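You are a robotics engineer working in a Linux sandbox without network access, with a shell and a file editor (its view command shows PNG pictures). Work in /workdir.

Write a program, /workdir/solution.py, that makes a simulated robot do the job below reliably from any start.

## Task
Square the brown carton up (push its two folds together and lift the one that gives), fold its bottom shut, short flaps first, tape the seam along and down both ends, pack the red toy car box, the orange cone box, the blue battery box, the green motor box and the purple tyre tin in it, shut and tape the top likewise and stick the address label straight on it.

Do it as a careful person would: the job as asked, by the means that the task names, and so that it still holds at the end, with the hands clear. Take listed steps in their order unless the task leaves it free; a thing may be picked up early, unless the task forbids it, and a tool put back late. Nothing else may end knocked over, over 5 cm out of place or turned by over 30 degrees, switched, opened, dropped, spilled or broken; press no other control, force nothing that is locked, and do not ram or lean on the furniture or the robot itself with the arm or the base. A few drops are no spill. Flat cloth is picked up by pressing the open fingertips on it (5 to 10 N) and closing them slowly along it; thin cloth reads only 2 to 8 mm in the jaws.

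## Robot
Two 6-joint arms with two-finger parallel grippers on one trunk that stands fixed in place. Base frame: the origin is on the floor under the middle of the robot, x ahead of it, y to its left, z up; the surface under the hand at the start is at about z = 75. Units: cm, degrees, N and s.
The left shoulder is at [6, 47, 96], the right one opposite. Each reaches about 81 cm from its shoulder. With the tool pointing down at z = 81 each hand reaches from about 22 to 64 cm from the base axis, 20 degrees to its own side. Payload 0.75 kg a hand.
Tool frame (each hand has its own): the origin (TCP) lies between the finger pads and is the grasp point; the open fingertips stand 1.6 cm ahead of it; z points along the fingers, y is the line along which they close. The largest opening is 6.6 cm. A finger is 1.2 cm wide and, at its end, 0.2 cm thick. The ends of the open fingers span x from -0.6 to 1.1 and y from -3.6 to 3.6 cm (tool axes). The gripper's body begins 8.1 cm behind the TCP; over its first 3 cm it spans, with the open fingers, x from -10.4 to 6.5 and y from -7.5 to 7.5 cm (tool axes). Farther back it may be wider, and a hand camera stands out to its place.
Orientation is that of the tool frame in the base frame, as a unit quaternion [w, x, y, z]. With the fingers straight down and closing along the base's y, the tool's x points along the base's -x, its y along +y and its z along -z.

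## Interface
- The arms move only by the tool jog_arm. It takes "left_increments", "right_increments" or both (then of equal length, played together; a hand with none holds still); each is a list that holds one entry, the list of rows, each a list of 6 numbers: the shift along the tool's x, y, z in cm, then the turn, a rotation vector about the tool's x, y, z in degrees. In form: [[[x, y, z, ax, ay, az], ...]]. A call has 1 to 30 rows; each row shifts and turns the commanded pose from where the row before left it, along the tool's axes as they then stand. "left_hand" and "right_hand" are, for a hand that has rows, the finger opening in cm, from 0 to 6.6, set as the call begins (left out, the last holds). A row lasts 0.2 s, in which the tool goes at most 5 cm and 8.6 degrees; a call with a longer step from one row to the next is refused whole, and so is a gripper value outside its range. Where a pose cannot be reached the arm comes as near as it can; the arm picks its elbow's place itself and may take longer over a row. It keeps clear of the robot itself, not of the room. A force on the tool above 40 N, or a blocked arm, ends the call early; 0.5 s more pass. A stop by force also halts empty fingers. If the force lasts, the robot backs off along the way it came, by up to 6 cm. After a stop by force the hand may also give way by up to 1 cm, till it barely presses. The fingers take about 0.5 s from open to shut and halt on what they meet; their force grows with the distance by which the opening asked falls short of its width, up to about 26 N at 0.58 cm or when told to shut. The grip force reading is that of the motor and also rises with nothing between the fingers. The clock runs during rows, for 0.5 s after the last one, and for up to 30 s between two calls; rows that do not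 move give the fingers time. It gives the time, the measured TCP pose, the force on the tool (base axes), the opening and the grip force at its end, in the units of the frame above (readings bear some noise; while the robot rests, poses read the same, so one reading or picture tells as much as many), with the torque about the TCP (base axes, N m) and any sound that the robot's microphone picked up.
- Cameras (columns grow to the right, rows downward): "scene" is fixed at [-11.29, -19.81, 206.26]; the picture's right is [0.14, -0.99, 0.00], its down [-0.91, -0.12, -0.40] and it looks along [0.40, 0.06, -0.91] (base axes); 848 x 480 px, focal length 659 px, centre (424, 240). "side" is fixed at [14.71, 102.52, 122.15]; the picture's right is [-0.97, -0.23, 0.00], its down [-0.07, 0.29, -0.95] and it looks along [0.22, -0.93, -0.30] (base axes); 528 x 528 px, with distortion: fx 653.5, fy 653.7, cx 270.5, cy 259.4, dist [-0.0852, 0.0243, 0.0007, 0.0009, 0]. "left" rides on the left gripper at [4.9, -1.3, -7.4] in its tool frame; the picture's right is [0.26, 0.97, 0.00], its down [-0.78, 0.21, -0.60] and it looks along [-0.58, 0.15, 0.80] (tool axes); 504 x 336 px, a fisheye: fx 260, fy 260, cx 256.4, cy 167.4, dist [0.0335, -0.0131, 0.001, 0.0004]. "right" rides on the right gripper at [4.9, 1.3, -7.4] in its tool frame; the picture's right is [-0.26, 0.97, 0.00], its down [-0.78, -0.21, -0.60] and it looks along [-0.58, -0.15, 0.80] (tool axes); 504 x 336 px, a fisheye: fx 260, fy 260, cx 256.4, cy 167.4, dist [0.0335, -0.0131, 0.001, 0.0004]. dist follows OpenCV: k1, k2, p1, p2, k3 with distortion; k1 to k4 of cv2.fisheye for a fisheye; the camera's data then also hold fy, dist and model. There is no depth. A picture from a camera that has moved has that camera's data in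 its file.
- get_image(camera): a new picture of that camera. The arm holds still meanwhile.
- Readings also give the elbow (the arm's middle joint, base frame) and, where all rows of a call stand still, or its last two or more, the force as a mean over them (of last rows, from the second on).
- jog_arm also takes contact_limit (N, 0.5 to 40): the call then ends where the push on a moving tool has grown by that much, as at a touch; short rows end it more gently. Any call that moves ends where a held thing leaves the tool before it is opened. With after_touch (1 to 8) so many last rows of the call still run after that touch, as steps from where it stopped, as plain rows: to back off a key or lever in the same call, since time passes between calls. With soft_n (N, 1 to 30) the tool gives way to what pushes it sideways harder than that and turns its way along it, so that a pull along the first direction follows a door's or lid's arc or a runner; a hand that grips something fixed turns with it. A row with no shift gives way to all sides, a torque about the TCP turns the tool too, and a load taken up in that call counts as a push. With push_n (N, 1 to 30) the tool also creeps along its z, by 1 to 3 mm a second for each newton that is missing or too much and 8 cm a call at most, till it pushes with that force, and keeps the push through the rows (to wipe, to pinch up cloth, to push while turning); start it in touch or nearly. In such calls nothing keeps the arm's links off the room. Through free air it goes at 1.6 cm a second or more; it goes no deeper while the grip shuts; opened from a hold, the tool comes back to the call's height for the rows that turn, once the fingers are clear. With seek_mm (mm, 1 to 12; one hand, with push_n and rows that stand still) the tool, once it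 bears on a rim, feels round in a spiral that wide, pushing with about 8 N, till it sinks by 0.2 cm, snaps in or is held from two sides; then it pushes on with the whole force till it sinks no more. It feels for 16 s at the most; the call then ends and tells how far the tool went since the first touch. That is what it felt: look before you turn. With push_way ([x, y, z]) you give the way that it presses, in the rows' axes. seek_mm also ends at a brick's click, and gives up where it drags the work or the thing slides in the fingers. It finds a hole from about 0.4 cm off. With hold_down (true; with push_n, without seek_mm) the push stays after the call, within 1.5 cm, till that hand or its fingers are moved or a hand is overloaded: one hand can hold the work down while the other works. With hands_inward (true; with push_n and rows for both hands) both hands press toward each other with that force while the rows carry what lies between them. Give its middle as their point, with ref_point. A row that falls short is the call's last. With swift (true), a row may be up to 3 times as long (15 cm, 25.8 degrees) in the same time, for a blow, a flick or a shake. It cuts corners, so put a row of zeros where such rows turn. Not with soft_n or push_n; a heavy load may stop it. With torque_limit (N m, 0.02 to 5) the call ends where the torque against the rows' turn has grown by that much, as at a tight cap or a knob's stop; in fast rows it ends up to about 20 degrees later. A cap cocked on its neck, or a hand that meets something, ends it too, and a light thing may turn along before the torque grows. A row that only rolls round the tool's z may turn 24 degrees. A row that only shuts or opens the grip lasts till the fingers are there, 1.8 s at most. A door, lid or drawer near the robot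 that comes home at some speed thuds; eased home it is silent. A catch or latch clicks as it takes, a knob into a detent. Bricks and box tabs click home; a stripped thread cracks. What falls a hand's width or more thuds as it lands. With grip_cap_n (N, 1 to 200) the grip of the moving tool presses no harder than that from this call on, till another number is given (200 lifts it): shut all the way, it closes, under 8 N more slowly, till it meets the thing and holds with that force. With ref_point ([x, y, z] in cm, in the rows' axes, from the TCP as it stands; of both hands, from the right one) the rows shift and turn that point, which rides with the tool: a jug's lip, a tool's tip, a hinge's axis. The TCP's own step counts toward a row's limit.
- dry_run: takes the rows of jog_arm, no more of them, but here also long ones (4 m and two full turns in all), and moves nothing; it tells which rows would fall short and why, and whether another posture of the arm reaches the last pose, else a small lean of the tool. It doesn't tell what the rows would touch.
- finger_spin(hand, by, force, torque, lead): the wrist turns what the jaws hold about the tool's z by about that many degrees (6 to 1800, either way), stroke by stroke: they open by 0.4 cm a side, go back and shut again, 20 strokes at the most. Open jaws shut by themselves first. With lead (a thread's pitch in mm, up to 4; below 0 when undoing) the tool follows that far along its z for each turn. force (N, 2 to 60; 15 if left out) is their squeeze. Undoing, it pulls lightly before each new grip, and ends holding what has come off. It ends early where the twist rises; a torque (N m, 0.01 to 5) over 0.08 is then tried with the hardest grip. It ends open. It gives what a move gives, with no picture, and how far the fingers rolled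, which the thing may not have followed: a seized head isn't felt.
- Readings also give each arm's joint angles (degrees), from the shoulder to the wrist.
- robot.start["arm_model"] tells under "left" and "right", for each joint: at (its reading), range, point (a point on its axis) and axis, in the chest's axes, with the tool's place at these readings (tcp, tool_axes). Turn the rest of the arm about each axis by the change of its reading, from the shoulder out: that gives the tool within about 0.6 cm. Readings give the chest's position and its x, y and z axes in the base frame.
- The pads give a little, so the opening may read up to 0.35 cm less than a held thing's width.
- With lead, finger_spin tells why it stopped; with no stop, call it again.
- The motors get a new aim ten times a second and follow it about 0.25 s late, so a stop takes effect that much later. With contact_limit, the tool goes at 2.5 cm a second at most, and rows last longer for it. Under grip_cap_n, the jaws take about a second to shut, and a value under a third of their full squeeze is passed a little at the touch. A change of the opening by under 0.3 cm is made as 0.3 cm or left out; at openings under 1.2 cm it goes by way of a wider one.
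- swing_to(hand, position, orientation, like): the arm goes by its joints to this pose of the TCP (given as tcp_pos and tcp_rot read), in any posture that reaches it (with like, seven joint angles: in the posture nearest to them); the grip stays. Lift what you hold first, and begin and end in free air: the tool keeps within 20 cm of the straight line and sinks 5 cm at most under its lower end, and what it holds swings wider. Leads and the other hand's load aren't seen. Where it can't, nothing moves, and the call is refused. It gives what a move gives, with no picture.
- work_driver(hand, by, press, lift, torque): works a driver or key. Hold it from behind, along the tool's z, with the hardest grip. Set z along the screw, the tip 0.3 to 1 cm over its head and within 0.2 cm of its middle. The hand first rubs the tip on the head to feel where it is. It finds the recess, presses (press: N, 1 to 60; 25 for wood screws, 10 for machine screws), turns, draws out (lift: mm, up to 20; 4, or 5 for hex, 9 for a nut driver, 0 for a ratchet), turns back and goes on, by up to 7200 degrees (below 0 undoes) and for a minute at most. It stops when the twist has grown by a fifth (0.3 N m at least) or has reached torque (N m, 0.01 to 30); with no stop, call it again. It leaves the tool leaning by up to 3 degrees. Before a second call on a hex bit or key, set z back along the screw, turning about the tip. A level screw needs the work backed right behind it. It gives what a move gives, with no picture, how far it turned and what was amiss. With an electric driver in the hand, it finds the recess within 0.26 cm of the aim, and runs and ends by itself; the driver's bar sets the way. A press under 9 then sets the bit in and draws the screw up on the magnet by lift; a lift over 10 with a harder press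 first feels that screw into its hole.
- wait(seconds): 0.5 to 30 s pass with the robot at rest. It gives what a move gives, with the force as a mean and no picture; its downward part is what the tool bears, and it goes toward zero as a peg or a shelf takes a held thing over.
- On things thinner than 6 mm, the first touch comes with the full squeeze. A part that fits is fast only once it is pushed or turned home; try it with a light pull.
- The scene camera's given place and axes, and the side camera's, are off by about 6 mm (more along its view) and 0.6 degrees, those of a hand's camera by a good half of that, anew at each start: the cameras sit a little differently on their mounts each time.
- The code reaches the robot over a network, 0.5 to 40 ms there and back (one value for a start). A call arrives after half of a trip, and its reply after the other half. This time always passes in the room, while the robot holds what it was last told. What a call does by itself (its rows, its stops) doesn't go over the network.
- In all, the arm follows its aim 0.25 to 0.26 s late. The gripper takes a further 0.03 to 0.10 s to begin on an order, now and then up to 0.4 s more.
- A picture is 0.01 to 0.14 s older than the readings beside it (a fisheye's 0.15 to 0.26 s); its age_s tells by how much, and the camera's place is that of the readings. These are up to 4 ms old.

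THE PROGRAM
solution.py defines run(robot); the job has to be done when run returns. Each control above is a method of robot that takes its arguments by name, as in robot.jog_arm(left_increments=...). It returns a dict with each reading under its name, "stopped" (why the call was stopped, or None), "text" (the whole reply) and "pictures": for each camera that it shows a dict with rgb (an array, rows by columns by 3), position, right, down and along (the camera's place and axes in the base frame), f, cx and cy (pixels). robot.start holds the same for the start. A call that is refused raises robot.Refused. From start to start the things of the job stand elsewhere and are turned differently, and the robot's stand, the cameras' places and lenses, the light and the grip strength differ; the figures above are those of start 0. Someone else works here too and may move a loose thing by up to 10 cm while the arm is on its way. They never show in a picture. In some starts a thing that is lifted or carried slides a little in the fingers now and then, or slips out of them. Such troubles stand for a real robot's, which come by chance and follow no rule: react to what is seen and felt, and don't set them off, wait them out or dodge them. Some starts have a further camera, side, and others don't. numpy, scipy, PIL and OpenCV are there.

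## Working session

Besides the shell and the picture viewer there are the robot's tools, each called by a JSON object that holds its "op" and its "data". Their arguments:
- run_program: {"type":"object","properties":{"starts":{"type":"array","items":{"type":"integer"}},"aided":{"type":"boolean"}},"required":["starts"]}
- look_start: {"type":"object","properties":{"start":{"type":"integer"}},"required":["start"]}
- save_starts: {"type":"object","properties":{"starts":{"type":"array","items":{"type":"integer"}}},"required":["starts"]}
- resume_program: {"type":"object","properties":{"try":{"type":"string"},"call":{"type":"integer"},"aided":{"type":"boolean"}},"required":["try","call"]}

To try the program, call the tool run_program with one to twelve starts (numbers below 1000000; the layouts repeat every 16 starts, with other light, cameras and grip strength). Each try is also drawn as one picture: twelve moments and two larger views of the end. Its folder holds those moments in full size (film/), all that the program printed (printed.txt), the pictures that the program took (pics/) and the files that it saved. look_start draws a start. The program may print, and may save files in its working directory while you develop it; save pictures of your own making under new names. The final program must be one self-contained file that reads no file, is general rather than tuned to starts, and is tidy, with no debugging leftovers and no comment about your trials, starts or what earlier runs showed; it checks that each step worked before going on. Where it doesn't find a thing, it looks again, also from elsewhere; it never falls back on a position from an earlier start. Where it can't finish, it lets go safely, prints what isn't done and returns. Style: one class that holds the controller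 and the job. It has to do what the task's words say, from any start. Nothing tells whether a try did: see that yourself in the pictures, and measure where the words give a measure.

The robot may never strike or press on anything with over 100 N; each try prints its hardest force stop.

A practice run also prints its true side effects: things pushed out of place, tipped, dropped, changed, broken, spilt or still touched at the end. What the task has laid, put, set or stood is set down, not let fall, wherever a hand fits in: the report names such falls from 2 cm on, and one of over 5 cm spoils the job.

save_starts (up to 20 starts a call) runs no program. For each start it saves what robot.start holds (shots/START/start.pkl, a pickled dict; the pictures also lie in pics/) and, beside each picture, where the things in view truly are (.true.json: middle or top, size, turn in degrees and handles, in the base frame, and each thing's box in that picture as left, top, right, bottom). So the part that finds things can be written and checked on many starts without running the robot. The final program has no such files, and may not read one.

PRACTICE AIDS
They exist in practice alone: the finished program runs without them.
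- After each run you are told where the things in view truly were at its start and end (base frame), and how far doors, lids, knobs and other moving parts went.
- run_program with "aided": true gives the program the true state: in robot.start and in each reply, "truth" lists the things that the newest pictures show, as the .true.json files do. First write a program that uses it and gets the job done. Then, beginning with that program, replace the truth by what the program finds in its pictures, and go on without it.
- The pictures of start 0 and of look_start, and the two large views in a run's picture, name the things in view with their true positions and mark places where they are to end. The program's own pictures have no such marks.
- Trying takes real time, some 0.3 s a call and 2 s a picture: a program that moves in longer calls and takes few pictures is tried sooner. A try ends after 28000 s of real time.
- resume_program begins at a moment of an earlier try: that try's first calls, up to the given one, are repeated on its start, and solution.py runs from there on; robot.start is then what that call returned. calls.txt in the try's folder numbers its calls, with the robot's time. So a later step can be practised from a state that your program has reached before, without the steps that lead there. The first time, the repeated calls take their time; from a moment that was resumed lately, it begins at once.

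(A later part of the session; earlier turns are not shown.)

```bash
cd /workdir; ls; ls p x dev s; wc -l p/*.py
```

```text
dev
p
pics
runs
s
shots
solution.py
start0
v
x
dev:
b
base.py
cam.py
core.py
e1.py
e10.py
e11.py
e12.py
e13.py
e14.py
e15.py
e16.py
e17.py
e18.py
e19.py
e2.py
e20.py
e21.py
e22.py
e23.py
e24.py
e25.py
e26.py
e27.py
e28.py
e29.py
e3.py
e30.py
e31.py
e32.py
e33.py
e34.py
e35.py
e36.py
e37.py
e38.py
e39.py
e3b.py
e3c.py
e4.py
e40.py
e41.py
e42.py
e43.py
e5.py
e6.py
e7.py
e8.py
e9.py
fitcam.py
flaplib.py
geo.py
m
mock
turnlib.py
view.py

p:
00_geo.py
10_see.py
20_move.py
25_cal.py
30_square.py
35_flaps.py
90_run.py
95_dev.py
b
mock.py
mockpatch.py
x

s:
cal.pkl
cal1.py
cal16.pkl
cal2.py
cal3.py
design.py
h0.txt
h40.txt
hold.py
kp.py
lay.py
lib.py
o1.py
o2.py
o3.py
places.pkl
stiff.py
t1.py
t2.py
t3.py
t4.py
v.py
v1.py
v2.py
v3.py
v4.py
v5.py
v6.py
v7.py
x1.py

x:
over.py
pop.py
  212 p/00_geo.py
  192 p/10_see.py
  195 p/20_move.py
   94 p/25_cal.py
  140 p/30_square.py
  111 p/35_flaps.py
    1 p/90_run.py
   53 p/95_dev.py
   51 p/mock.py
   23 p/mockpatch.py
 1072 total
```

```bash
cd /workdir; cat p/00_geo.py p/20_move.py
```

```text
"""Squares a flat carton up, folds and tapes its bottom, packs it, shuts and tapes its top and labels it.

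Lengths are in cm and angles in degrees. A pose is a pair of a position and a matrix whose columns are the axes.
"""
import cv2
import numpy as np
from scipy.optimize import least_squares, minimize
from scipy.spatial.transform import Rotation

X, Y, Z = np.eye(3)
SIDE = {'left': 1, 'right': -1}
TABLE = 75.0


# ---------------------------------------------------------------- geometry

def vec(*values):
    return np.array(values, float)


def unit(v):
    return np.asarray(v, float) / np.linalg.norm(v)


def sin(angle):
    return np.sin(np.radians(angle))


def cos(angle):
    return np.cos(np.radians(angle))


def spin(vector):
    """The rotation that a rotation vector stands for."""
    return Rotation.from_rotvec(vector, degrees=True).as_matrix()


def turn(axis, angle):
    return spin(unit(axis) * angle)


def spin_of(axes):
    return Rotation.from_matrix(axes).as_rotvec(degrees=True)


def heading(v):
    return np.degrees(np.arctan2(v[1], v[0]))


def frame(z, y):
    """Axes with this z, and with y as near to the given one as can be."""
    z = unit(z)
    x = unit(np.cross(y, z))
    return np.column_stack([x, np.cross(z, x), z])


def pointing(azimuth, dip, roll=0):
    """Tool axes that point along an azimuth and dip under the level; at roll 0 the hand's camera is underneath."""
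    return turn(Z, azimuth) @ frame([cos(dip), 0, -sin(dip)], Y) @ turn(Z, roll)


DOWN = pointing(0, 90)


def tip_at(point, axes, across=0.0):
    """The pose that puts the fingertips' middle, or a spot so far along the jaws' line, at the point."""
    return point - axes @ (TIP + across * Y), axes


def shifted(pose, by):
    return pose[0] + by, pose[1]


def pushing(pose, force):
    """The pose together with the force that the hand is to exert there."""
    return pose[0], pose[1], np.asarray(force, float)


def blend(a, b, t):
    force = sum(share * pose[2] for share, pose in ((1 - t, a), (t, b)) if len(pose) > 2) + np.zeros(3)
    return a[0] + (b[0] - a[0]) * t, a[1] @ spin(spin_of(a[1].T @ b[1]) * t), force


def block(low, high, pitch=1.5):
    """Points on the faces of a box."""
    lines = [np.linspace(a, b, int(np.ceil((b - a) / pitch)) + 1) for a, b in zip(low, high)]
    points = np.stack(np.meshgrid(*lines), -1).reshape(-1, 3)
    return points[(np.isclose(points, low) | np.isclose(points, high)).any(1)]


# ---------------------------------------------------------------- the arms

LOWEST = vec(-175, -104, 8, -175, 4, -175)
HIGHEST = vec(175, 70, 178, 175, 126, 175)
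FRICTION = vec(0.14, 0.60, 0.43, 0.14, 0.22, 0.18)      # lag of each joint behind its command
FRICTION_PER_LOAD = vec(0, 0.06, 0, 0.1, 0, 0)
SAG_PER_LOAD = vec(0, 0.2, 0.11, 0.48, 0.25, 0)
GIVE = vec(0.3, 0.3, 0.2, 0.8, 0.6, 3.3)                # how far each joint gives way to a torque of 1 N m
TIP = vec(0.25, 0, 1.6)                                 # the middle of the fingertips, in the tool's axes
BODY = np.vstack([block((-3.3, -7.5, -10), (3.3, 7.5, -7.8)), block((3.5, -2.9, -9), (6.4, 2.9, -6.8)),
                  block((-10.8, -2.2, -14), (-6, 2.2, -10)), block((-3, -3, -23), (3, 3, -10))])


def hand_points(pose, opening=6.6):
    """Points on the fingers, the gripper's body, its camera and the wrist."""
    fingers = [(0.25 + x * (0.85 + 0.3 * back), y * (opening / 2 + inner * (0.2 + 0.42 * back)), 1.6 - back)
               for back in range(9) for x in (-1, 0, 1) for y in (-1, 1) for inner in (0, 1)]
    return np.vstack([fingers, BODY]) @ pose[1].T + pose[0]


def shoulder(hand):
    return vec(6, 47 * SIDE[hand], 96)


def links(hand, q):
    """The tool's pose at these joint angles, and each joint's point and axis."""
    sign, base = -SIDE[hand], shoulder(hand)
    out = vec(cos(sign * q[0]), sin(sign * q[0]), 0)
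    across = vec(-out[1], out[0], 0)
    elbow = base + 30.59 * (out * sin(q[1] + 11.2) + Z * cos(q[1] + 11.2))
    fore = out * sin(q[1] + q[2]) + Z * cos(q[1] + q[2])
    wrist = elbow + 30 * fore
    bend = turn(fore, sign * q[3]) @ across
    z = turn(bend, q[4]) @ fore
    pose = wrist + 20 * z, frame(z, turn(z, sign * q[5]) @ bend)
    return (pose, np.array([base, base, elbow, wrist, wrist, wrist]),
            np.array([sign * Z, across, across, sign * fore, bend, sign * z]))


def forward(hand, q):
    return links(hand, q)[0]


def inverse(hand, pose):
    """The joint angles that give this pose, or None where the wrist is too far off."""
    (point, axes), sign = pose[:2], -SIDE[hand]
    z, y = axes[:, 2], axes[:, 1]
    reach = point - 20 * z - shoulder(hand)
    span = np.linalg.norm(reach)
    if not 5 < span < 60.5:
        return None
    out = unit(reach * (1, 1, 0))
    across = vec(-out[1], out[0], 0)
    upper = np.degrees(np.arctan2(reach @ out, reach[2]) - np.arccos((30.59 ** 2 + span ** 2 - 900) / (61.18 * span)))
    fore = (reach - 30.59 * (out * sin(upper) + Z * cos(upper))) / 30
    under = np.cross(across, fore)
    roll = heading((z @ under, z @ across))
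    bend = across * cos(roll) - under * sin(roll)
    return vec(sign * heading(out), upper - 11.2, heading((fore[2], fore @ out)) % 360 - upper + 11.2, sign * roll,
               np.degrees(np.arccos(np.clip(z @ fore, -1, 1))), sign * heading((bend @ y, np.cross(bend, y) @ z)))


def leeway(hand, pose):
    """How far the nearest joint is from its limit at this pose; negative where the pose is out of reach."""
    q = inverse(hand, pose)
    return -99.0 if q is None else min((q - LOWEST).min(), (HIGHEST - q).min())


def easiest(hand, poses):
    """The first of the poses that is well within the joints' limits, or else the one that is most so."""
    return max(poses, key=lambda pose: min(leeway(hand, pose), 15))


def lead(hand, q, way, forces=()):
    """What the joints' commands must be ahead by, against friction and weight and to exert forces at points of the tool."""
    (point, axes), points, pins = links(hand, q)

    def torques(where, force):
        return (np.cross(where - points, force / 100) * pins).sum(1)

    load = sum(torques(middle, -9.81 * mass * Z) * (np.arange(6) < count)
               for middle, mass, count in (((points[1] + points[2]) / 2, 0.9, 2), ((points[2] + points[3]) / 2, 0.8, 3),
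                                           (point - 10 * axes[:, 2], 0.9, 6)))
    return ((FRICTION + FRICTION_PER_LOAD * np.abs(load)) * way - SAG_PER_LOAD * load
            + GIVE * sum(torques(point + axes @ where, force) for where, force in forces))


# ---------------------------------------------------------------- cameras

def pixel(camera, points):
    """Where points fall in a camera's picture."""
    local = (np.asarray(points, float) - camera['position']) @ camera['axes']
    k = camera.get('dist')
    if camera.get('model') == 'fisheye':
        radius = np.hypot(local[..., 0], local[..., 1]) + 1e-9
        angle = np.arctan2(radius, local[..., 2])
        bent = angle * (1 + k[0] * angle ** 2 + k[1] * angle ** 4 + k[2] * angle ** 6 + k[3] * angle ** 8)
        flat = local[..., :2] * (np.where(angle < 1.4, bent, 9) / radius)[..., None]
    else:
        flat = local[..., :2] / np.maximum(local[..., 2:], 1)
        if k is not None:
            square = (flat ** 2).sum(-1, keepdims=True)
            flat = flat * (1 + k[0] * square + k[1] * square ** 2)
    return flat * (camera['f'], camera.get('fy', camera['f'])) + (camera['cx'], camera['cy'])


def nudged(camera, error):
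    """The camera moved by three lengths and turned by three angles, along and about its own axes."""
    return {**camera, 'position': camera['position'] + camera['axes'] @ error[:3],
            'axes': camera['axes'] @ spin(error[3:])}


def grid(middle, axes, half, scale):
    """Points on a rectangle, scale to a cm: columns run along the first axis, rows along the second."""
    a, b = np.meshgrid(*[np.arange(-round(h * scale), round(h * scale) + 1) / scale for h in half])
    return middle + a[..., None] * axes[:, 0] + b[..., None] * axes[:, 1]


def sample(camera, points, image=None):
    """The picture's colours, or those of an image like it, at a grid of points."""
    at = pixel(camera, points).astype('float32')
    return cv2.remap(camera['rgb'] if image is None else image, at[..., 0], at[..., 1], cv2.INTER_LINEAR)


class Packer:
    """Controls the robot and does the job."""

    def __init__(self, robot):
        self.robot, self.last = robot, robot.start
        self.offset = {hand: np.zeros(6) for hand in SIDE}       # true joint angles less their readings
        self.camera_error = {name: np.zeros(6) for name in ('scene', *SIDE)}
        self.way = {hand: np.zeros(6) for hand in SIDE}          # the way in which each joint last went
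        self.aim, self.sent, self.mount = {}, {}, {}
        self.load = {hand: np.zeros((0, 3)) for hand in SIDE}    # points on what a hand holds, in its axes
        self.weight = {hand: [] for hand in SIDE}                # where and with what force it bears that
        self.contact = dict.fromkeys(SIDE, TIP)                  # where it exerts forces
        self.place = {'platform': np.zeros(3)}
        self.looks = dict(LOOKS)
        self.gains = {name: np.ones(3) for name in self.camera_error}
        for hand in SIDE:
            point, axes = self.aim[hand] = self.pose(hand)
            seen = robot.start['pictures'][hand]
            self.mount[hand] = (axes.T @ (seen['position'] - point),
                                axes.T @ np.column_stack([seen['right'], seen['down'], seen['along']]))
            self.rebase(hand)

    # ------------------------------------------------------------ moving

    def reading(self, hand):
        return np.delete(np.array(self.last[hand + '_joint angles'], float), 2)

    def pose(self, hand):
        return forward(hand, self.reading(hand) + self.offset[hand])

    def tip(self, hand, across=0.0):
        """Where the fingertips' middle is, or a spot so far along the jaws' line."""
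        point, axes = self.pose(hand)
        return point + axes @ (TIP + across * Y)

    def lag(self, hand):
        """How far the hand is from where it was sent."""
        return self.pose(hand)[0] - self.aim[hand][0]

    def opening(self, hand):
        return self.last[hand + '_opening']

    def rebase(self, hand):
        """Takes the hand to be free, so that the next move makes up for what it is off by."""
        q = self.reading(hand)
        self.sent[hand] = forward(hand, q + lead(hand, q, self.way[hand], self.weight[hand]))

    def plan(self, hand, poses):
        """For each pose the joints' ways and the command that gets the hand there."""
        steps, before, way = [], inverse(hand, self.aim[hand]), self.way[hand]
        for pose in poses:
            q = inverse(hand, pose)
            if q is None or np.abs(q - before).max() > 90 or min((q - LOWEST).min(), (HIGHEST - q).min()) < 0:
                raise RuntimeError(f'the {hand} hand cannot reach {np.round(pose[0])}')
            way, before = np.clip(way + (q - before) / 0.1, -1, 1), q
            q = q - self.offset[hand]
            forces = [*self.weight[hand], (self.contact[hand], pose[2])]
            steps.append((pose, way, forward(hand, q + lead(hand, q, way, forces))))
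        return steps

    def go(self, left=None, right=None, step=3.0, angle=7.0, touching=(), **options):
        """Moves the hands together along straight lines through their poses; tells whether nothing stopped them.

        Hands that push, or are touching something, keep their command, and so go on pressing.
        """
        routes = {hand: route if isinstance(route, list) else [route]
                  for hand, route in (('left', left), ('right', right)) if route is not None}
        tracks = {hand: [self.aim[hand]] for hand in routes}
        for index in range(max(map(len, routes.values()))):
            legs = {hand: (tracks[hand][-1], route[min(index, len(route) - 1)]) for hand, route in routes.items()}
            count = 1 + int(max(max(np.linalg.norm(b[0] - a[0]) / step, np.linalg.norm(spin_of(a[1].T @ b[1])) / angle,
                                    np.linalg.norm(blend(a, b, 1)[2] - blend(a, b, 0)[2]) / 3)
                                for a, b in legs.values()) - 1e-6)
            for hand, (a, b) in legs.items():
                tracks[hand] += [blend(a, b, (i + 1) / count) for i in range(count)]
        plans = {hand: self.plan(hand, track[1:]) for hand, track in tracks.items()}
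        rows = {hand: [] for hand in plans}
        for steps in zip(*plans.values()):
            legs = {hand: (self.sent[hand], command) for hand, (_, _, command) in zip(plans, steps)}
            count = 1 + int(max(max(np.linalg.norm(b[0] - a[0]) / 4.9, np.linalg.norm(spin_of(a[1].T @ b[1])) / 8.5)
                                for a, b in legs.values()))
            if len(next(iter(rows.values()))) + count > 30 and not self.send(rows, options):
                return False
            for hand, state in zip(plans, steps):
                poses = [blend(*legs[hand], i / count) for i in range(count + 1)]
                rows[hand] += [np.r_[a[1].T @ (b[0] - a[0]), spin_of(a[1].T @ b[1])].tolist() for a, b in zip(poses, poses[1:])]
                self.aim[hand], self.way[hand], self.sent[hand] = state
        if not self.send(rows, options):
            return False
        for hand in plans:
            if hand not in touching and not self.aim[hand][2].any():
                self.rebase(hand)
        return True

    def send(self, rows, options):
        """Plays the rows and empties them."""
        self.last = self.robot.jog_arm(**{hand + '_increments': [list(rows[hand])] for hand in rows}, **options)
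        stopped = self.last['stopped'] or any(np.linalg.norm(self.lag(hand)) > 9 for hand in rows)
        for hand in rows:
            rows[hand].clear()
            if stopped:
                self.aim[hand] = self.pose(hand)
                self.rebase(hand)
        return not stopped

    def move(self, left=None, right=None, **options):
        """Like go, for moves that nothing should stop."""
        if not self.go(left, right, **options):
            raise RuntimeError('an arm was stopped on its way')

    def grip(self, hand, opening, rows=4, **options):
        self.move(**{hand: [self.aim[hand]] * rows, hand + '_hand': opening}, **options)

    def touch(self, hand, pose, way=-Z, most=3.0, needed=True):
        """Feels from a pose along a way till the hand is held back; tells how far from the pose that is."""
        for depth in np.arange(0.6, most, 0.5):
            self.move(**{hand: shifted(pose, depth * way)}, step=0.5, touching=[hand])
            if -self.lag(hand) @ way > 0.5:
                return (self.pose(hand)[0] - pose[0]) @ way
        if needed:
            raise RuntimeError(f'the {hand} hand feels nothing at {np.round(pose[0])}')
        return most

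    def gaps(self, points, ignored=()):
        """For each solid around, how far each point lies outside it in x, y and z."""
        for name in self.place.keys() - set(ignored):
            middle, axes = spot(self.place[name])
            local = (points - middle) @ axes
            for solid in BULK.get(name) or [np.vstack(self.looks[name][1])]:
                yield np.maximum(solid.min(0) - (0, 0, 99) - local, local - solid.max(0))

    def room(self, points, *ignored):
        """The least distance from the points to the things around; negative where they are inside one."""
        return min((np.linalg.norm(np.maximum(gap, 0), axis=1) + np.minimum(gap.max(1), 0)).min()
                   for gap in self.gaps(points, ignored))

    def deficit(self, hand, pose):
        """How much higher the hand and its load would have to be to pass clear over everything."""
        points = np.vstack([hand_points(pose), self.load[hand] @ pose[1].T + pose[0]])
        return 2 + max(np.max(-gap[gap[:, :2].max(1) < 1.5, 2], initial=TABLE - points[:, 2].min())
                       for gap in self.gaps(points))

    def route(self, hand, goal):
        """Poses that take the hand to the goal by its joints, raised where something is in the way."""
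        if leeway(hand, goal) < 0:
            raise RuntimeError(f'the {hand} hand cannot reach {np.round(goal[0])}')
        start = self.aim[hand]
        ends = [shifted(pose, max(0, self.deficit(hand, pose)) * Z) for pose in (start, goal)]
        a, b = [inverse(hand, high if leeway(hand, high) > 0 else low) for high, low in zip(ends, (start, goal))]
        fine = [forward(hand, q) for q in np.linspace(a, b, 40)]
        cost = np.cumsum([0] + [max(np.linalg.norm(v[0] - u[0]) / 4.0, np.linalg.norm(spin_of(u[1].T @ v[1])) / 7.0,
                                    np.abs(b - a).max() / 39 / 10.0) for u, v in zip(fine, fine[1:])])
        share = np.interp(np.linspace(0, cost[-1], int(cost[-1]) + 2), cost, np.linspace(0, 1, 40))
        poses = [forward(hand, a + (b - a) * t) for t in share]
        need = np.maximum([self.deficit(hand, pose) for pose in poses], 0)
        index = np.arange(len(need))
        lift = np.maximum((need - 1.5 * np.abs(index - index[:, None])).max(1), 0)
        return [shifted(pose, up * Z) for pose, up in zip(poses, lift)] + [goal]

    def travel(self, left=None, right=None, **options):
        """Takes hands through free air to poses that can be come down on."""
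        goals = {'left': left, 'right': right}
        self.move(**{hand: self.route(hand, goal) for hand, goal in goals.items() if goal is not None},
                  step=4.5, angle=8.0, **options)

    def park(self, *hands):
        """Draws the hands, or both, back over the robot's own platform, out of the scene camera's view."""
        self.travel(**{hand: (vec(8, 29 * SIDE[hand], 104), pointing(-90 * SIDE[hand], 80)) for hand in hands or SIDE})

    # ------------------------------------------------------------ taking pictures

    def look(self, name):
        """A new picture, with the camera's true place."""
        if name in SIDE:
            self.last = self.robot.wait(seconds=0.5)
        seen = dict(self.robot.get_image(camera=name)['pictures'][name], name=name)
        seen['told'] = np.array(seen['position'], float), np.column_stack([seen['right'], seen['down'], seen['along']])
        seen['tint'] = tint(seen['rgb'], self.gains[name])
        seen['readings'] = {hand: self.reading(hand) for hand in SIDE}
        return self.placed(seen, self.offset, self.camera_error)

    def placed(self, seen, offset, camera_error):
        """The picture with the place that its camera has, given these errors of the joints and the cameras."""
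        name, (point, axes) = seen['name'], seen['told']
        if name in SIDE:
            tool, tool_axes = forward(name, seen['readings'][name] + offset[name])
            point, axes = tool + tool_axes @ self.mount[name][0], tool_axes @ self.mount[name][1]
        return nudged({**seen, 'position': point, 'axes': axes}, camera_error[name])

    def viewpoint(self, hand, target, axes, distance):
        """The pose with these axes in which the hand's camera sees the target beyond the fingers."""
        return target - axes @ (distance * unit([-0.4, 0.1 * SIDE[hand], 0.91]) + self.mount[hand][0]), axes
```

```bash
cd /workdir; cat p/10_see.py p/25_cal.py
```

```text
def cast(camera, points, height):
    """Where the camera's rays through the points meet a level plane."""
    rays = points - camera['position']
    return camera['position'] + rays * (height - camera['position'][2]) / np.minimum(rays[..., 2:], -0.5)


# ---------------------------------------------------------------- colours and outlines

WOOD = vec(1.116, 1, 0.719)                             # the table's colour, which serves as a white balance
COLOURS = {'red': (0, 18, 0.42, 9), 'orange': (40, 19, 0.55, 9), 'blue': (-108, 25, 0.35, 9),
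           'green': (145, 35, 0.3, 9), 'purple': (-62, 25, 0.35, 9), 'brown': (46, 13, 0.2, 0.7),
           'grey': (-127, 45, 0.07, 0.3), 'yellow': (75, 22, 0.17, 0.7)}    # hue, its leeway, least and most chroma


def balance(views):
    """What a camera's colours must be multiplied by, going by the bare wood in its pictures."""
    plane = grid(vec(48, -5, TABLE), np.eye(3), (20, 60), 1)
    logs = np.log(np.vstack([sample(seen, plane, cv2.blur(seen['rgb'], (3, 3))).reshape(-1, 3) for seen in views]) + 0.5)
    ratios = logs[logs[:, 1] > 3.7] - logs[logs[:, 1] > 3.7, 1:2]
    ratios = ratios[(np.abs(ratios - np.log(WOOD)) < (0.25, 1, 0.2)).all(1)]
    wood = np.percentile(ratios, 20, axis=0)
    for _ in range(8):
        wood = np.median(ratios[np.abs(ratios[:, 0] - wood[0]) < 0.04], axis=0)
    return WOOD / np.exp(wood)


def tint(rgb, gains):
    """Hue, chroma and the brightness beside that of wood and card; glare changes neither of the first two."""
    red, green, blue = cv2.split(cv2.GaussianBlur((rgb * gains).astype('float32'), (0, 0), 0.7))
    hue, chroma = heading((red - green, green - blue)), np.hypot(red - green, green - blue)
    light = (red + green + blue) / 3 + 2
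    level = np.percentile(np.append(light[(np.abs(hue - 60) < 22) & (chroma > 0.2 * light) & (light > 30)], 90), 65)
    return hue, chroma / np.minimum(light, level), light / level


def likeness(seen, colour):
    """From 1 for the colour down to -1 for another; greys, as of the robot or of print, hardly count."""
    hue, chroma, light = seen['tint']
    if colour == 'white':
        depth = np.minimum((light - 1.2) / 0.35, (0.2 - chroma / light) / 0.06)
    else:
        middle, slack, least, most = COLOURS[colour]
        depth = np.minimum((slack - np.abs((hue - middle + 180) % 360 - 180)) / 6,
                           np.minimum(chroma - least, most - chroma) / (0.25 * least))
    other = np.interp(chroma / np.maximum(light, 1) ** 2, (0.15, 0.25), (0.25, 1))
    return (np.clip(0.5 + depth / 2, 0, 1) * (1 + other) - other).astype('float32')


def corners(low, high):
    return block(low, high, 1000)


def slab(length, width, low, high):
    return corners((-length / 2, -width / 2, low), (length / 2, width / 2, high))


def drum(radius, low, high):
    return np.array([(radius * cos(a), radius * sin(a), z) for a in range(0, 360, 20) for z in (low, high)])


def spot(place):
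    """The pose on the table that a place, which is x, y and a heading, stands for."""
    return vec(place[0], place[1], TABLE), turn(Z, place[2])


def within(place, points):
    """Points given in the axes of a place, in the base's."""
    middle, axes = spot(place)
    return middle + np.asarray(points, float) @ axes.T


def outline(camera, solids, plane, scale):
    """How much of each cell of a level grid the convex solids cover, as the camera sees them."""
    mask = np.zeros(plane.shape[:2], 'uint8')
    for points in solids:
        flat = (cast(camera, points, plane[0, 0, 2]) - plane[0, 0])[:, :2] * scale
        cv2.fillConvexPoly(mask, cv2.convexHull(np.round(flat * 16).astype('int32')), 255, cv2.LINE_AA, 4)
    return mask.astype('float32') / 255


def rim(mask, width):
    return cv2.dilate(mask, np.ones((2 * width + 1,) * 2, 'uint8')) - mask


def search(seen, colour, solids, middle, reach, headings, scale=3):
    """The place within reach of the middle where the solids best cover a patch of the colour."""
    points = np.vstack(solids)
    height, radius = TABLE + points[:, 2].mean(), np.ceil(np.linalg.norm(np.ptp(points, axis=0)) * 0.7 + 2)
    middle, reach = vec(*middle[:2], height), np.broadcast_to(reach, 2)
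    weights = sample(seen, grid(middle, np.eye(3), reach + radius, scale), likeness(seen, colour))
    plane, best = grid(middle, np.eye(3), (radius, radius), scale), []
    for angle in headings:
        mask = outline(seen, [within((*middle[:2], angle), points) for points in solids], plane, scale)
        _, score, _, at = cv2.minMaxLoc(cv2.matchTemplate(weights, mask - 0.7 * rim(mask, scale), cv2.TM_CCORR))
        best.append((score, *(middle[:2] + vec(*at) / scale - reach), angle))
    return vec(*max(best)[1:])


def fit(views, colour, model, guess, steps, scale=6):
    """Adjusts a place, and further figures that shape the model, till its outline covers the colour in all views.

    Gives the figures, and the share of the outline that shows the colour in the view that shows most of it.
    """
    def solids(figures):
        return [within(figures, points) for points in model(*figures[3:])]

    points, layers = np.vstack(solids(guess)), []
    for seen in views:
        flat = cast(seen, points, points[:, 2].mean())
        half = np.minimum(np.ptp(flat, axis=0)[:2] / 2 + 5, 45)
        plane = grid(np.clip((flat.min(0) + flat.max(0)) / 2, points.mean(0) - 25, points.mean(0) + 25), np.eye(3), half, scale)
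        layers.append((seen, plane, sample(seen, plane, likeness(seen, colour))))

    def cost(change):
        shapes = solids(guess + change * steps)
        return 0.02 * change @ change - sum(np.vdot(outline(seen, shapes, plane, scale), weights)
                                            for seen, plane, weights in layers) / scale ** 2

    change = np.zeros(len(guess))
    for size in (1, -0.5, 0.25):
        simplex = change + size * np.vstack([0 * change, np.eye(len(change))])
        change = minimize(cost, change, method='Nelder-Mead',
                          options={'initial_simplex': simplex, 'xatol': 0.03, 'fatol': 1}).x
    figures = guess + change * steps
    masks = [(outline(seen, solids(figures), plane, scale), weights) for seen, plane, weights in layers]
    return figures, max(np.vdot(mask, weights > 0) / (mask.sum() + 1) for mask, weights in masks)


# ---------------------------------------------------------------- the things

GOODS = {'red box': (8.5, 4.0, 3.6), 'orange box': (7.0, 4.2, 3.2), 'blue box': (6.0, 3.1, 3.6),
         'green box': (5.0, 3.6, 3.0), 'purple tin': (4.9, 4.9, 3.6)}
LOOKS = {'carton': ('brown', [slab(25.4, 37.2, 0.2, 0.8)]),      # colour, and the solids that have it
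         'tray': ('grey', [slab(23, 24, 0.2, 1.1)]),
         'label': ('white', [slab(11.4, 7.6, 7.48, 7.52)]),
         'tape gun': ('red', [drum(3.7, 5.3, 5.4), corners((-19.3, -4.0, 1.8), (-6.1, -2.0, 4.0))]),
         **{name: (name.split()[0], [drum(length / 2, 0.4, 0.4 + height) if length == width
                                     else slab(length, width, 0.4, 0.4 + height)])
            for name, (length, width, height) in GOODS.items()}}
BULK = {'platform': [corners((-42, -62, 0), (17.5, 62, 8.3))],   # solids to keep clear of, if not those above
        'table': [corners((42, -70, 0), (90, 70, 27)), corners((29, 28, 0), (90, 70, 15))],
        'label': [slab(11.4, 7.6, 0, 7.6), slab(12, 12, 0, 7.6) + 2.6 * X],
        'tape gun': [slab(10.8, 6, 0, 5.5), slab(6, 10.8, 0, 5.5), slab(8.8, 8.8, 0, 5.5),
                     corners((-19.5, -4.2, 0), (0, -1.8, 4.2)), corners((-8.5, -4, 0), (0, 1.5, 1)),
                     corners((0, -7.2, 0), (11.8, 0, 5.5))]}
MARKS = {'carton': [((x, y, z), (2, 2)) for x in (-12.5, 12.5) for y, z in ((18.4, 0.7), (-18.4, 0.9), (3.6, 1))]
                   + [((x, 3.6, 1.1), (2.3, 2)) for x in (-5, 5)],      # level patches to recognise, and half sizes
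         'tray': [((x, y, 0.9), (2, 2)) for x in (-11, 11) for y in (-11.5, 11.5)],
         'label': [((x, 0, 7.5), (2.5, 3.4)) for x in (-3, 3)],
         'tape gun': [((0, 0, 5.4), (4, 4))],
         **{name: [((0, 0, 0.4 + height), vec(length, width) * (0.35 if length == width else 0.45))]
            for name, (length, width, height) in GOODS.items()}}

UPRIGHT = np.eye(3)                                     # the carton's own x runs along its seam, z to its upper end
LYING = np.column_stack([Y, -Z, -X])
OPEN, SHUT = (0, 0, 0, 0), (90, 90, 90, 90)             # angles of an end's far, near, left and right flap
RIM = 4.65                                              # from the carton's middle to its short flaps' hinges


def panels(axes, upper, lower, square=90):
    """The walls and flaps of the carton with these axes, about its middle."""
    sheets = []
    for index, (out, apart, half, high) in enumerate(((X, 11.3, 7.5, RIM), (-X, 11.3, 7.5, RIM),
                                                      (Y, 7.8, 11, 5.1), (-Y, 7.8, 11, 5.1))):
        hinges = [out * apart + np.outer((-half, half), np.cross(Z, out)) + end * high * Z for end in (1, -1)]
        sheets.append(np.vstack(hinges))
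        for hinge, end, angle in zip(hinges, (1, -1), (upper[index], lower[index])):
            sheets.append(np.vstack([hinge, hinge + 7.65 * (end * Z * cos(angle) - out * sin(angle))]))
    shear = np.column_stack([X, vec(cos(square), sin(square), 0), Z])
    return np.array(sheets) @ (axes @ shear).T


def resting(sheets):
    return sheets - sheets[..., 2].min() * Z


def recognise(reference, seen, middle, axes, half, reach, scale=5):
    """The pixel at which a level patch of the reference picture shows in another picture, or None."""
    distance = np.linalg.norm(middle - seen['position'])
    if distance > 65 or not np.all(np.abs(pixel(seen, middle) / (seen['cx'], seen['cy']) - 1) < 1):
        return None
    pattern = sample(reference, grid(middle, axes, half, scale))
    scores = cv2.matchTemplate(sample(seen, grid(middle, axes, np.add(half, reach), scale)),
                               cv2.GaussianBlur(pattern, (0, 0), distance / 100), cv2.TM_CCOEFF_NORMED)
    _, best, _, (column, row) = cv2.minMaxLoc(scores)
    if best < 0.72 or not (0 < row < scores.shape[0] - 1 and 0 < column < scores.shape[1] - 1):
        return None
    at = [index + (a - c) / (2 * (a - 2 * b + c) - 1e-6)
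          for index, (a, b, c) in ((column, scores[row, column - 1:column + 2]), (row, scores[row - 1:row + 2, column]))]
    return pixel(seen, middle + axes[:, :2] @ (at - (vec(*scores.shape[::-1]) - 1) / 2) / scale)
    def find(self, name, views, reach=12, turned=20):
        """Looks for a thing around its place, in these pictures first, then from elsewhere; tells how far off it was."""
        colour, solids = self.looks[name]
        before = self.place[name]
        headings = before[2] + np.linspace(-turned, turned, 2 * round(turned / 7) + 1)
        for azimuth in (45, 90, 0, None):
            guesses = [search(seen, colour, solids, before, reach, headings) for seen in views]
            place, share = max((fit(views, colour, lambda: solids, guess, vec(0.5, 0.5, 4)) for guess in guesses),
                               key=lambda result: result[1])
            if share > 0.45:
                self.place[name] = place
                return np.linalg.norm(place[:2] - before[:2])
            hand = 'left' if before[1] > 0 else 'right'
            if azimuth is None or len(self.load[hand]):
                raise RuntimeError(f'the {name} is not to be seen')
            self.travel(**{hand: self.viewpoint(hand, spot(before)[0], pointing(-SIDE[hand] * azimuth, 55), 42)})
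            views = [self.look('scene'), self.look(hand)]

    def take_stock(self, overview):
        """Finds the table's edge and the things of the job."""
        plane = grid(vec(35, -5, TABLE), np.eye(3), (22, 55), 4)
        wood = np.percentile(sample(overview, plane, likeness(overview, 'yellow')), 75, axis=0)
        self.place['table'] = vec(plane[0, np.argmin(np.cumsum(wood - 0.3)), 0], 0, 0)
        for name, middle, reach, turned in (('carton', (45, -15), (20, 30), 45), ('purple tin', (42, 10), (24, 35), 0),
                                            ('label', (55, 5), (22, 35), 40), ('tape gun', (48, -48), (20, 22), 50)):
            self.place[name] = vec(*middle, 0)
            self.find(name, [overview], reach, turned)
        for name in GOODS:
            self.place[name] = self.place['purple tin']
            self.find(name, [overview], 22, 90)
        self.place['tray'] = np.mean([self.place[name] for name in GOODS], axis=0) * (1, 1, 0)
        self.find('tray', [overview], 8, 90)

    def get_bearings(self):
        """Finds the things, and learns where the hands and the cameras truly are."""
        for _ in range(3):
            self.park()
            self.gains['scene'] = balance([self.look('scene')])
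            overview, views = self.look('scene'), []
            self.take_stock(overview)
            for hand, share, tilts in (
                    ('left', 0.3, ((0, 40, -120), (-60, 60, 0), (-120, 40, -120), (30, 40, 120), (-90, 40, 120), (0, 60, -60))),
                    ('right', 0.7, ((60, 60, 0), (90, 60, -60), (0, 45, 120), (-30, 60, -120), (120, 40, 120), (90, 40, -120)))):
                target = spot((1 - share) * self.place['tray'] + share * self.place['carton'])[0]
                for tilt in tilts:
                    pose = self.viewpoint(hand, target, pointing(*tilt), 34)
                    if leeway(hand, pose) > 4 and self.deficit(hand, pose) < 0:
                        self.travel(**{hand: pose})
                        views.append(self.look(hand))
                self.gains[hand] = balance([seen for seen in views if seen['name'] == hand])
                self.park(hand)
            if self.calibrate(overview, views):
                return self.take_stock(self.look('scene'))
        raise RuntimeError('the cameras do not agree')

    def calibrate(self, overview, views):
        """Finds the errors of joints and cameras that make the views agree with the overview; tells whether they do."""
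        spreads = np.r_[[1.2, 0.6, 0.8, 2.5, 1.6, 0.8] * 2, [0.5, 0.5, 0.8, 0.5, 0.5, 0.5], [0.3] * 12]
        marks = [(pixel(overview, within(self.place[name], point)), within(self.place[name], point), name, half)
                 for name in MARKS for point, half in MARKS[name]]
        first = np.array([mark[1] for mark in marks])

        def arranged(errors):
            parts = (errors * spreads).reshape(5, 6)
            offset, camera_error = dict(zip(SIDE, parts)), dict(zip(('scene', *SIDE), parts[2:]))
            scene, *hands = [self.placed(seen, offset, camera_error) for seen in (overview, *views)]
            rays = (first - overview['position']) @ overview['axes'] @ scene['axes'].T
            return offset, camera_error, scene, hands, cast(scene, scene['position'] + rays, first[:, 2:])

        def misses(errors):
            *_, hands, points = arranged(errors)
            return np.vstack([pixel(seen, points[list(found)]) - np.reshape(list(found.values()), (-1, 2))
                              for seen, found in zip(hands, sightings)])

        def residuals(errors):
            miss = misses(errors) / tolerance
            square = (miss ** 2).sum(1, keepdims=True) + 1e-9
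            return np.append(2 * miss * np.sqrt(np.log1p(square) / square), errors)

        errors = np.zeros(len(spreads))
        for reach, tolerances in ((6, (12, 4)), (2, (2,)), (1, (1.5,))):
            _, _, scene, hands, points = arranged(errors)
            sightings = [{index: at for index, (point, (_, _, name, half)) in enumerate(zip(points, marks))
                          if (at := recognise(scene, seen, point, turn(Z, self.place[name][2]), half, reach)) is not None}
                         for seen in hands]
            for tolerance in tolerances:
                errors = least_squares(residuals, errors, ftol=1e-4).x
        self.offset, self.camera_error = arranged(errors)[:2]
        for hand in SIDE:
            self.aim[hand] = self.pose(hand)
        owners = np.repeat([seen['name'] for seen in views], [len(found) for found in sightings])
        good = np.linalg.norm(misses(errors), axis=1) < 2
        return all(good[owners == hand].sum() >= max(12, 0.6 * (owners == hand).sum()) for hand in SIDE)
```

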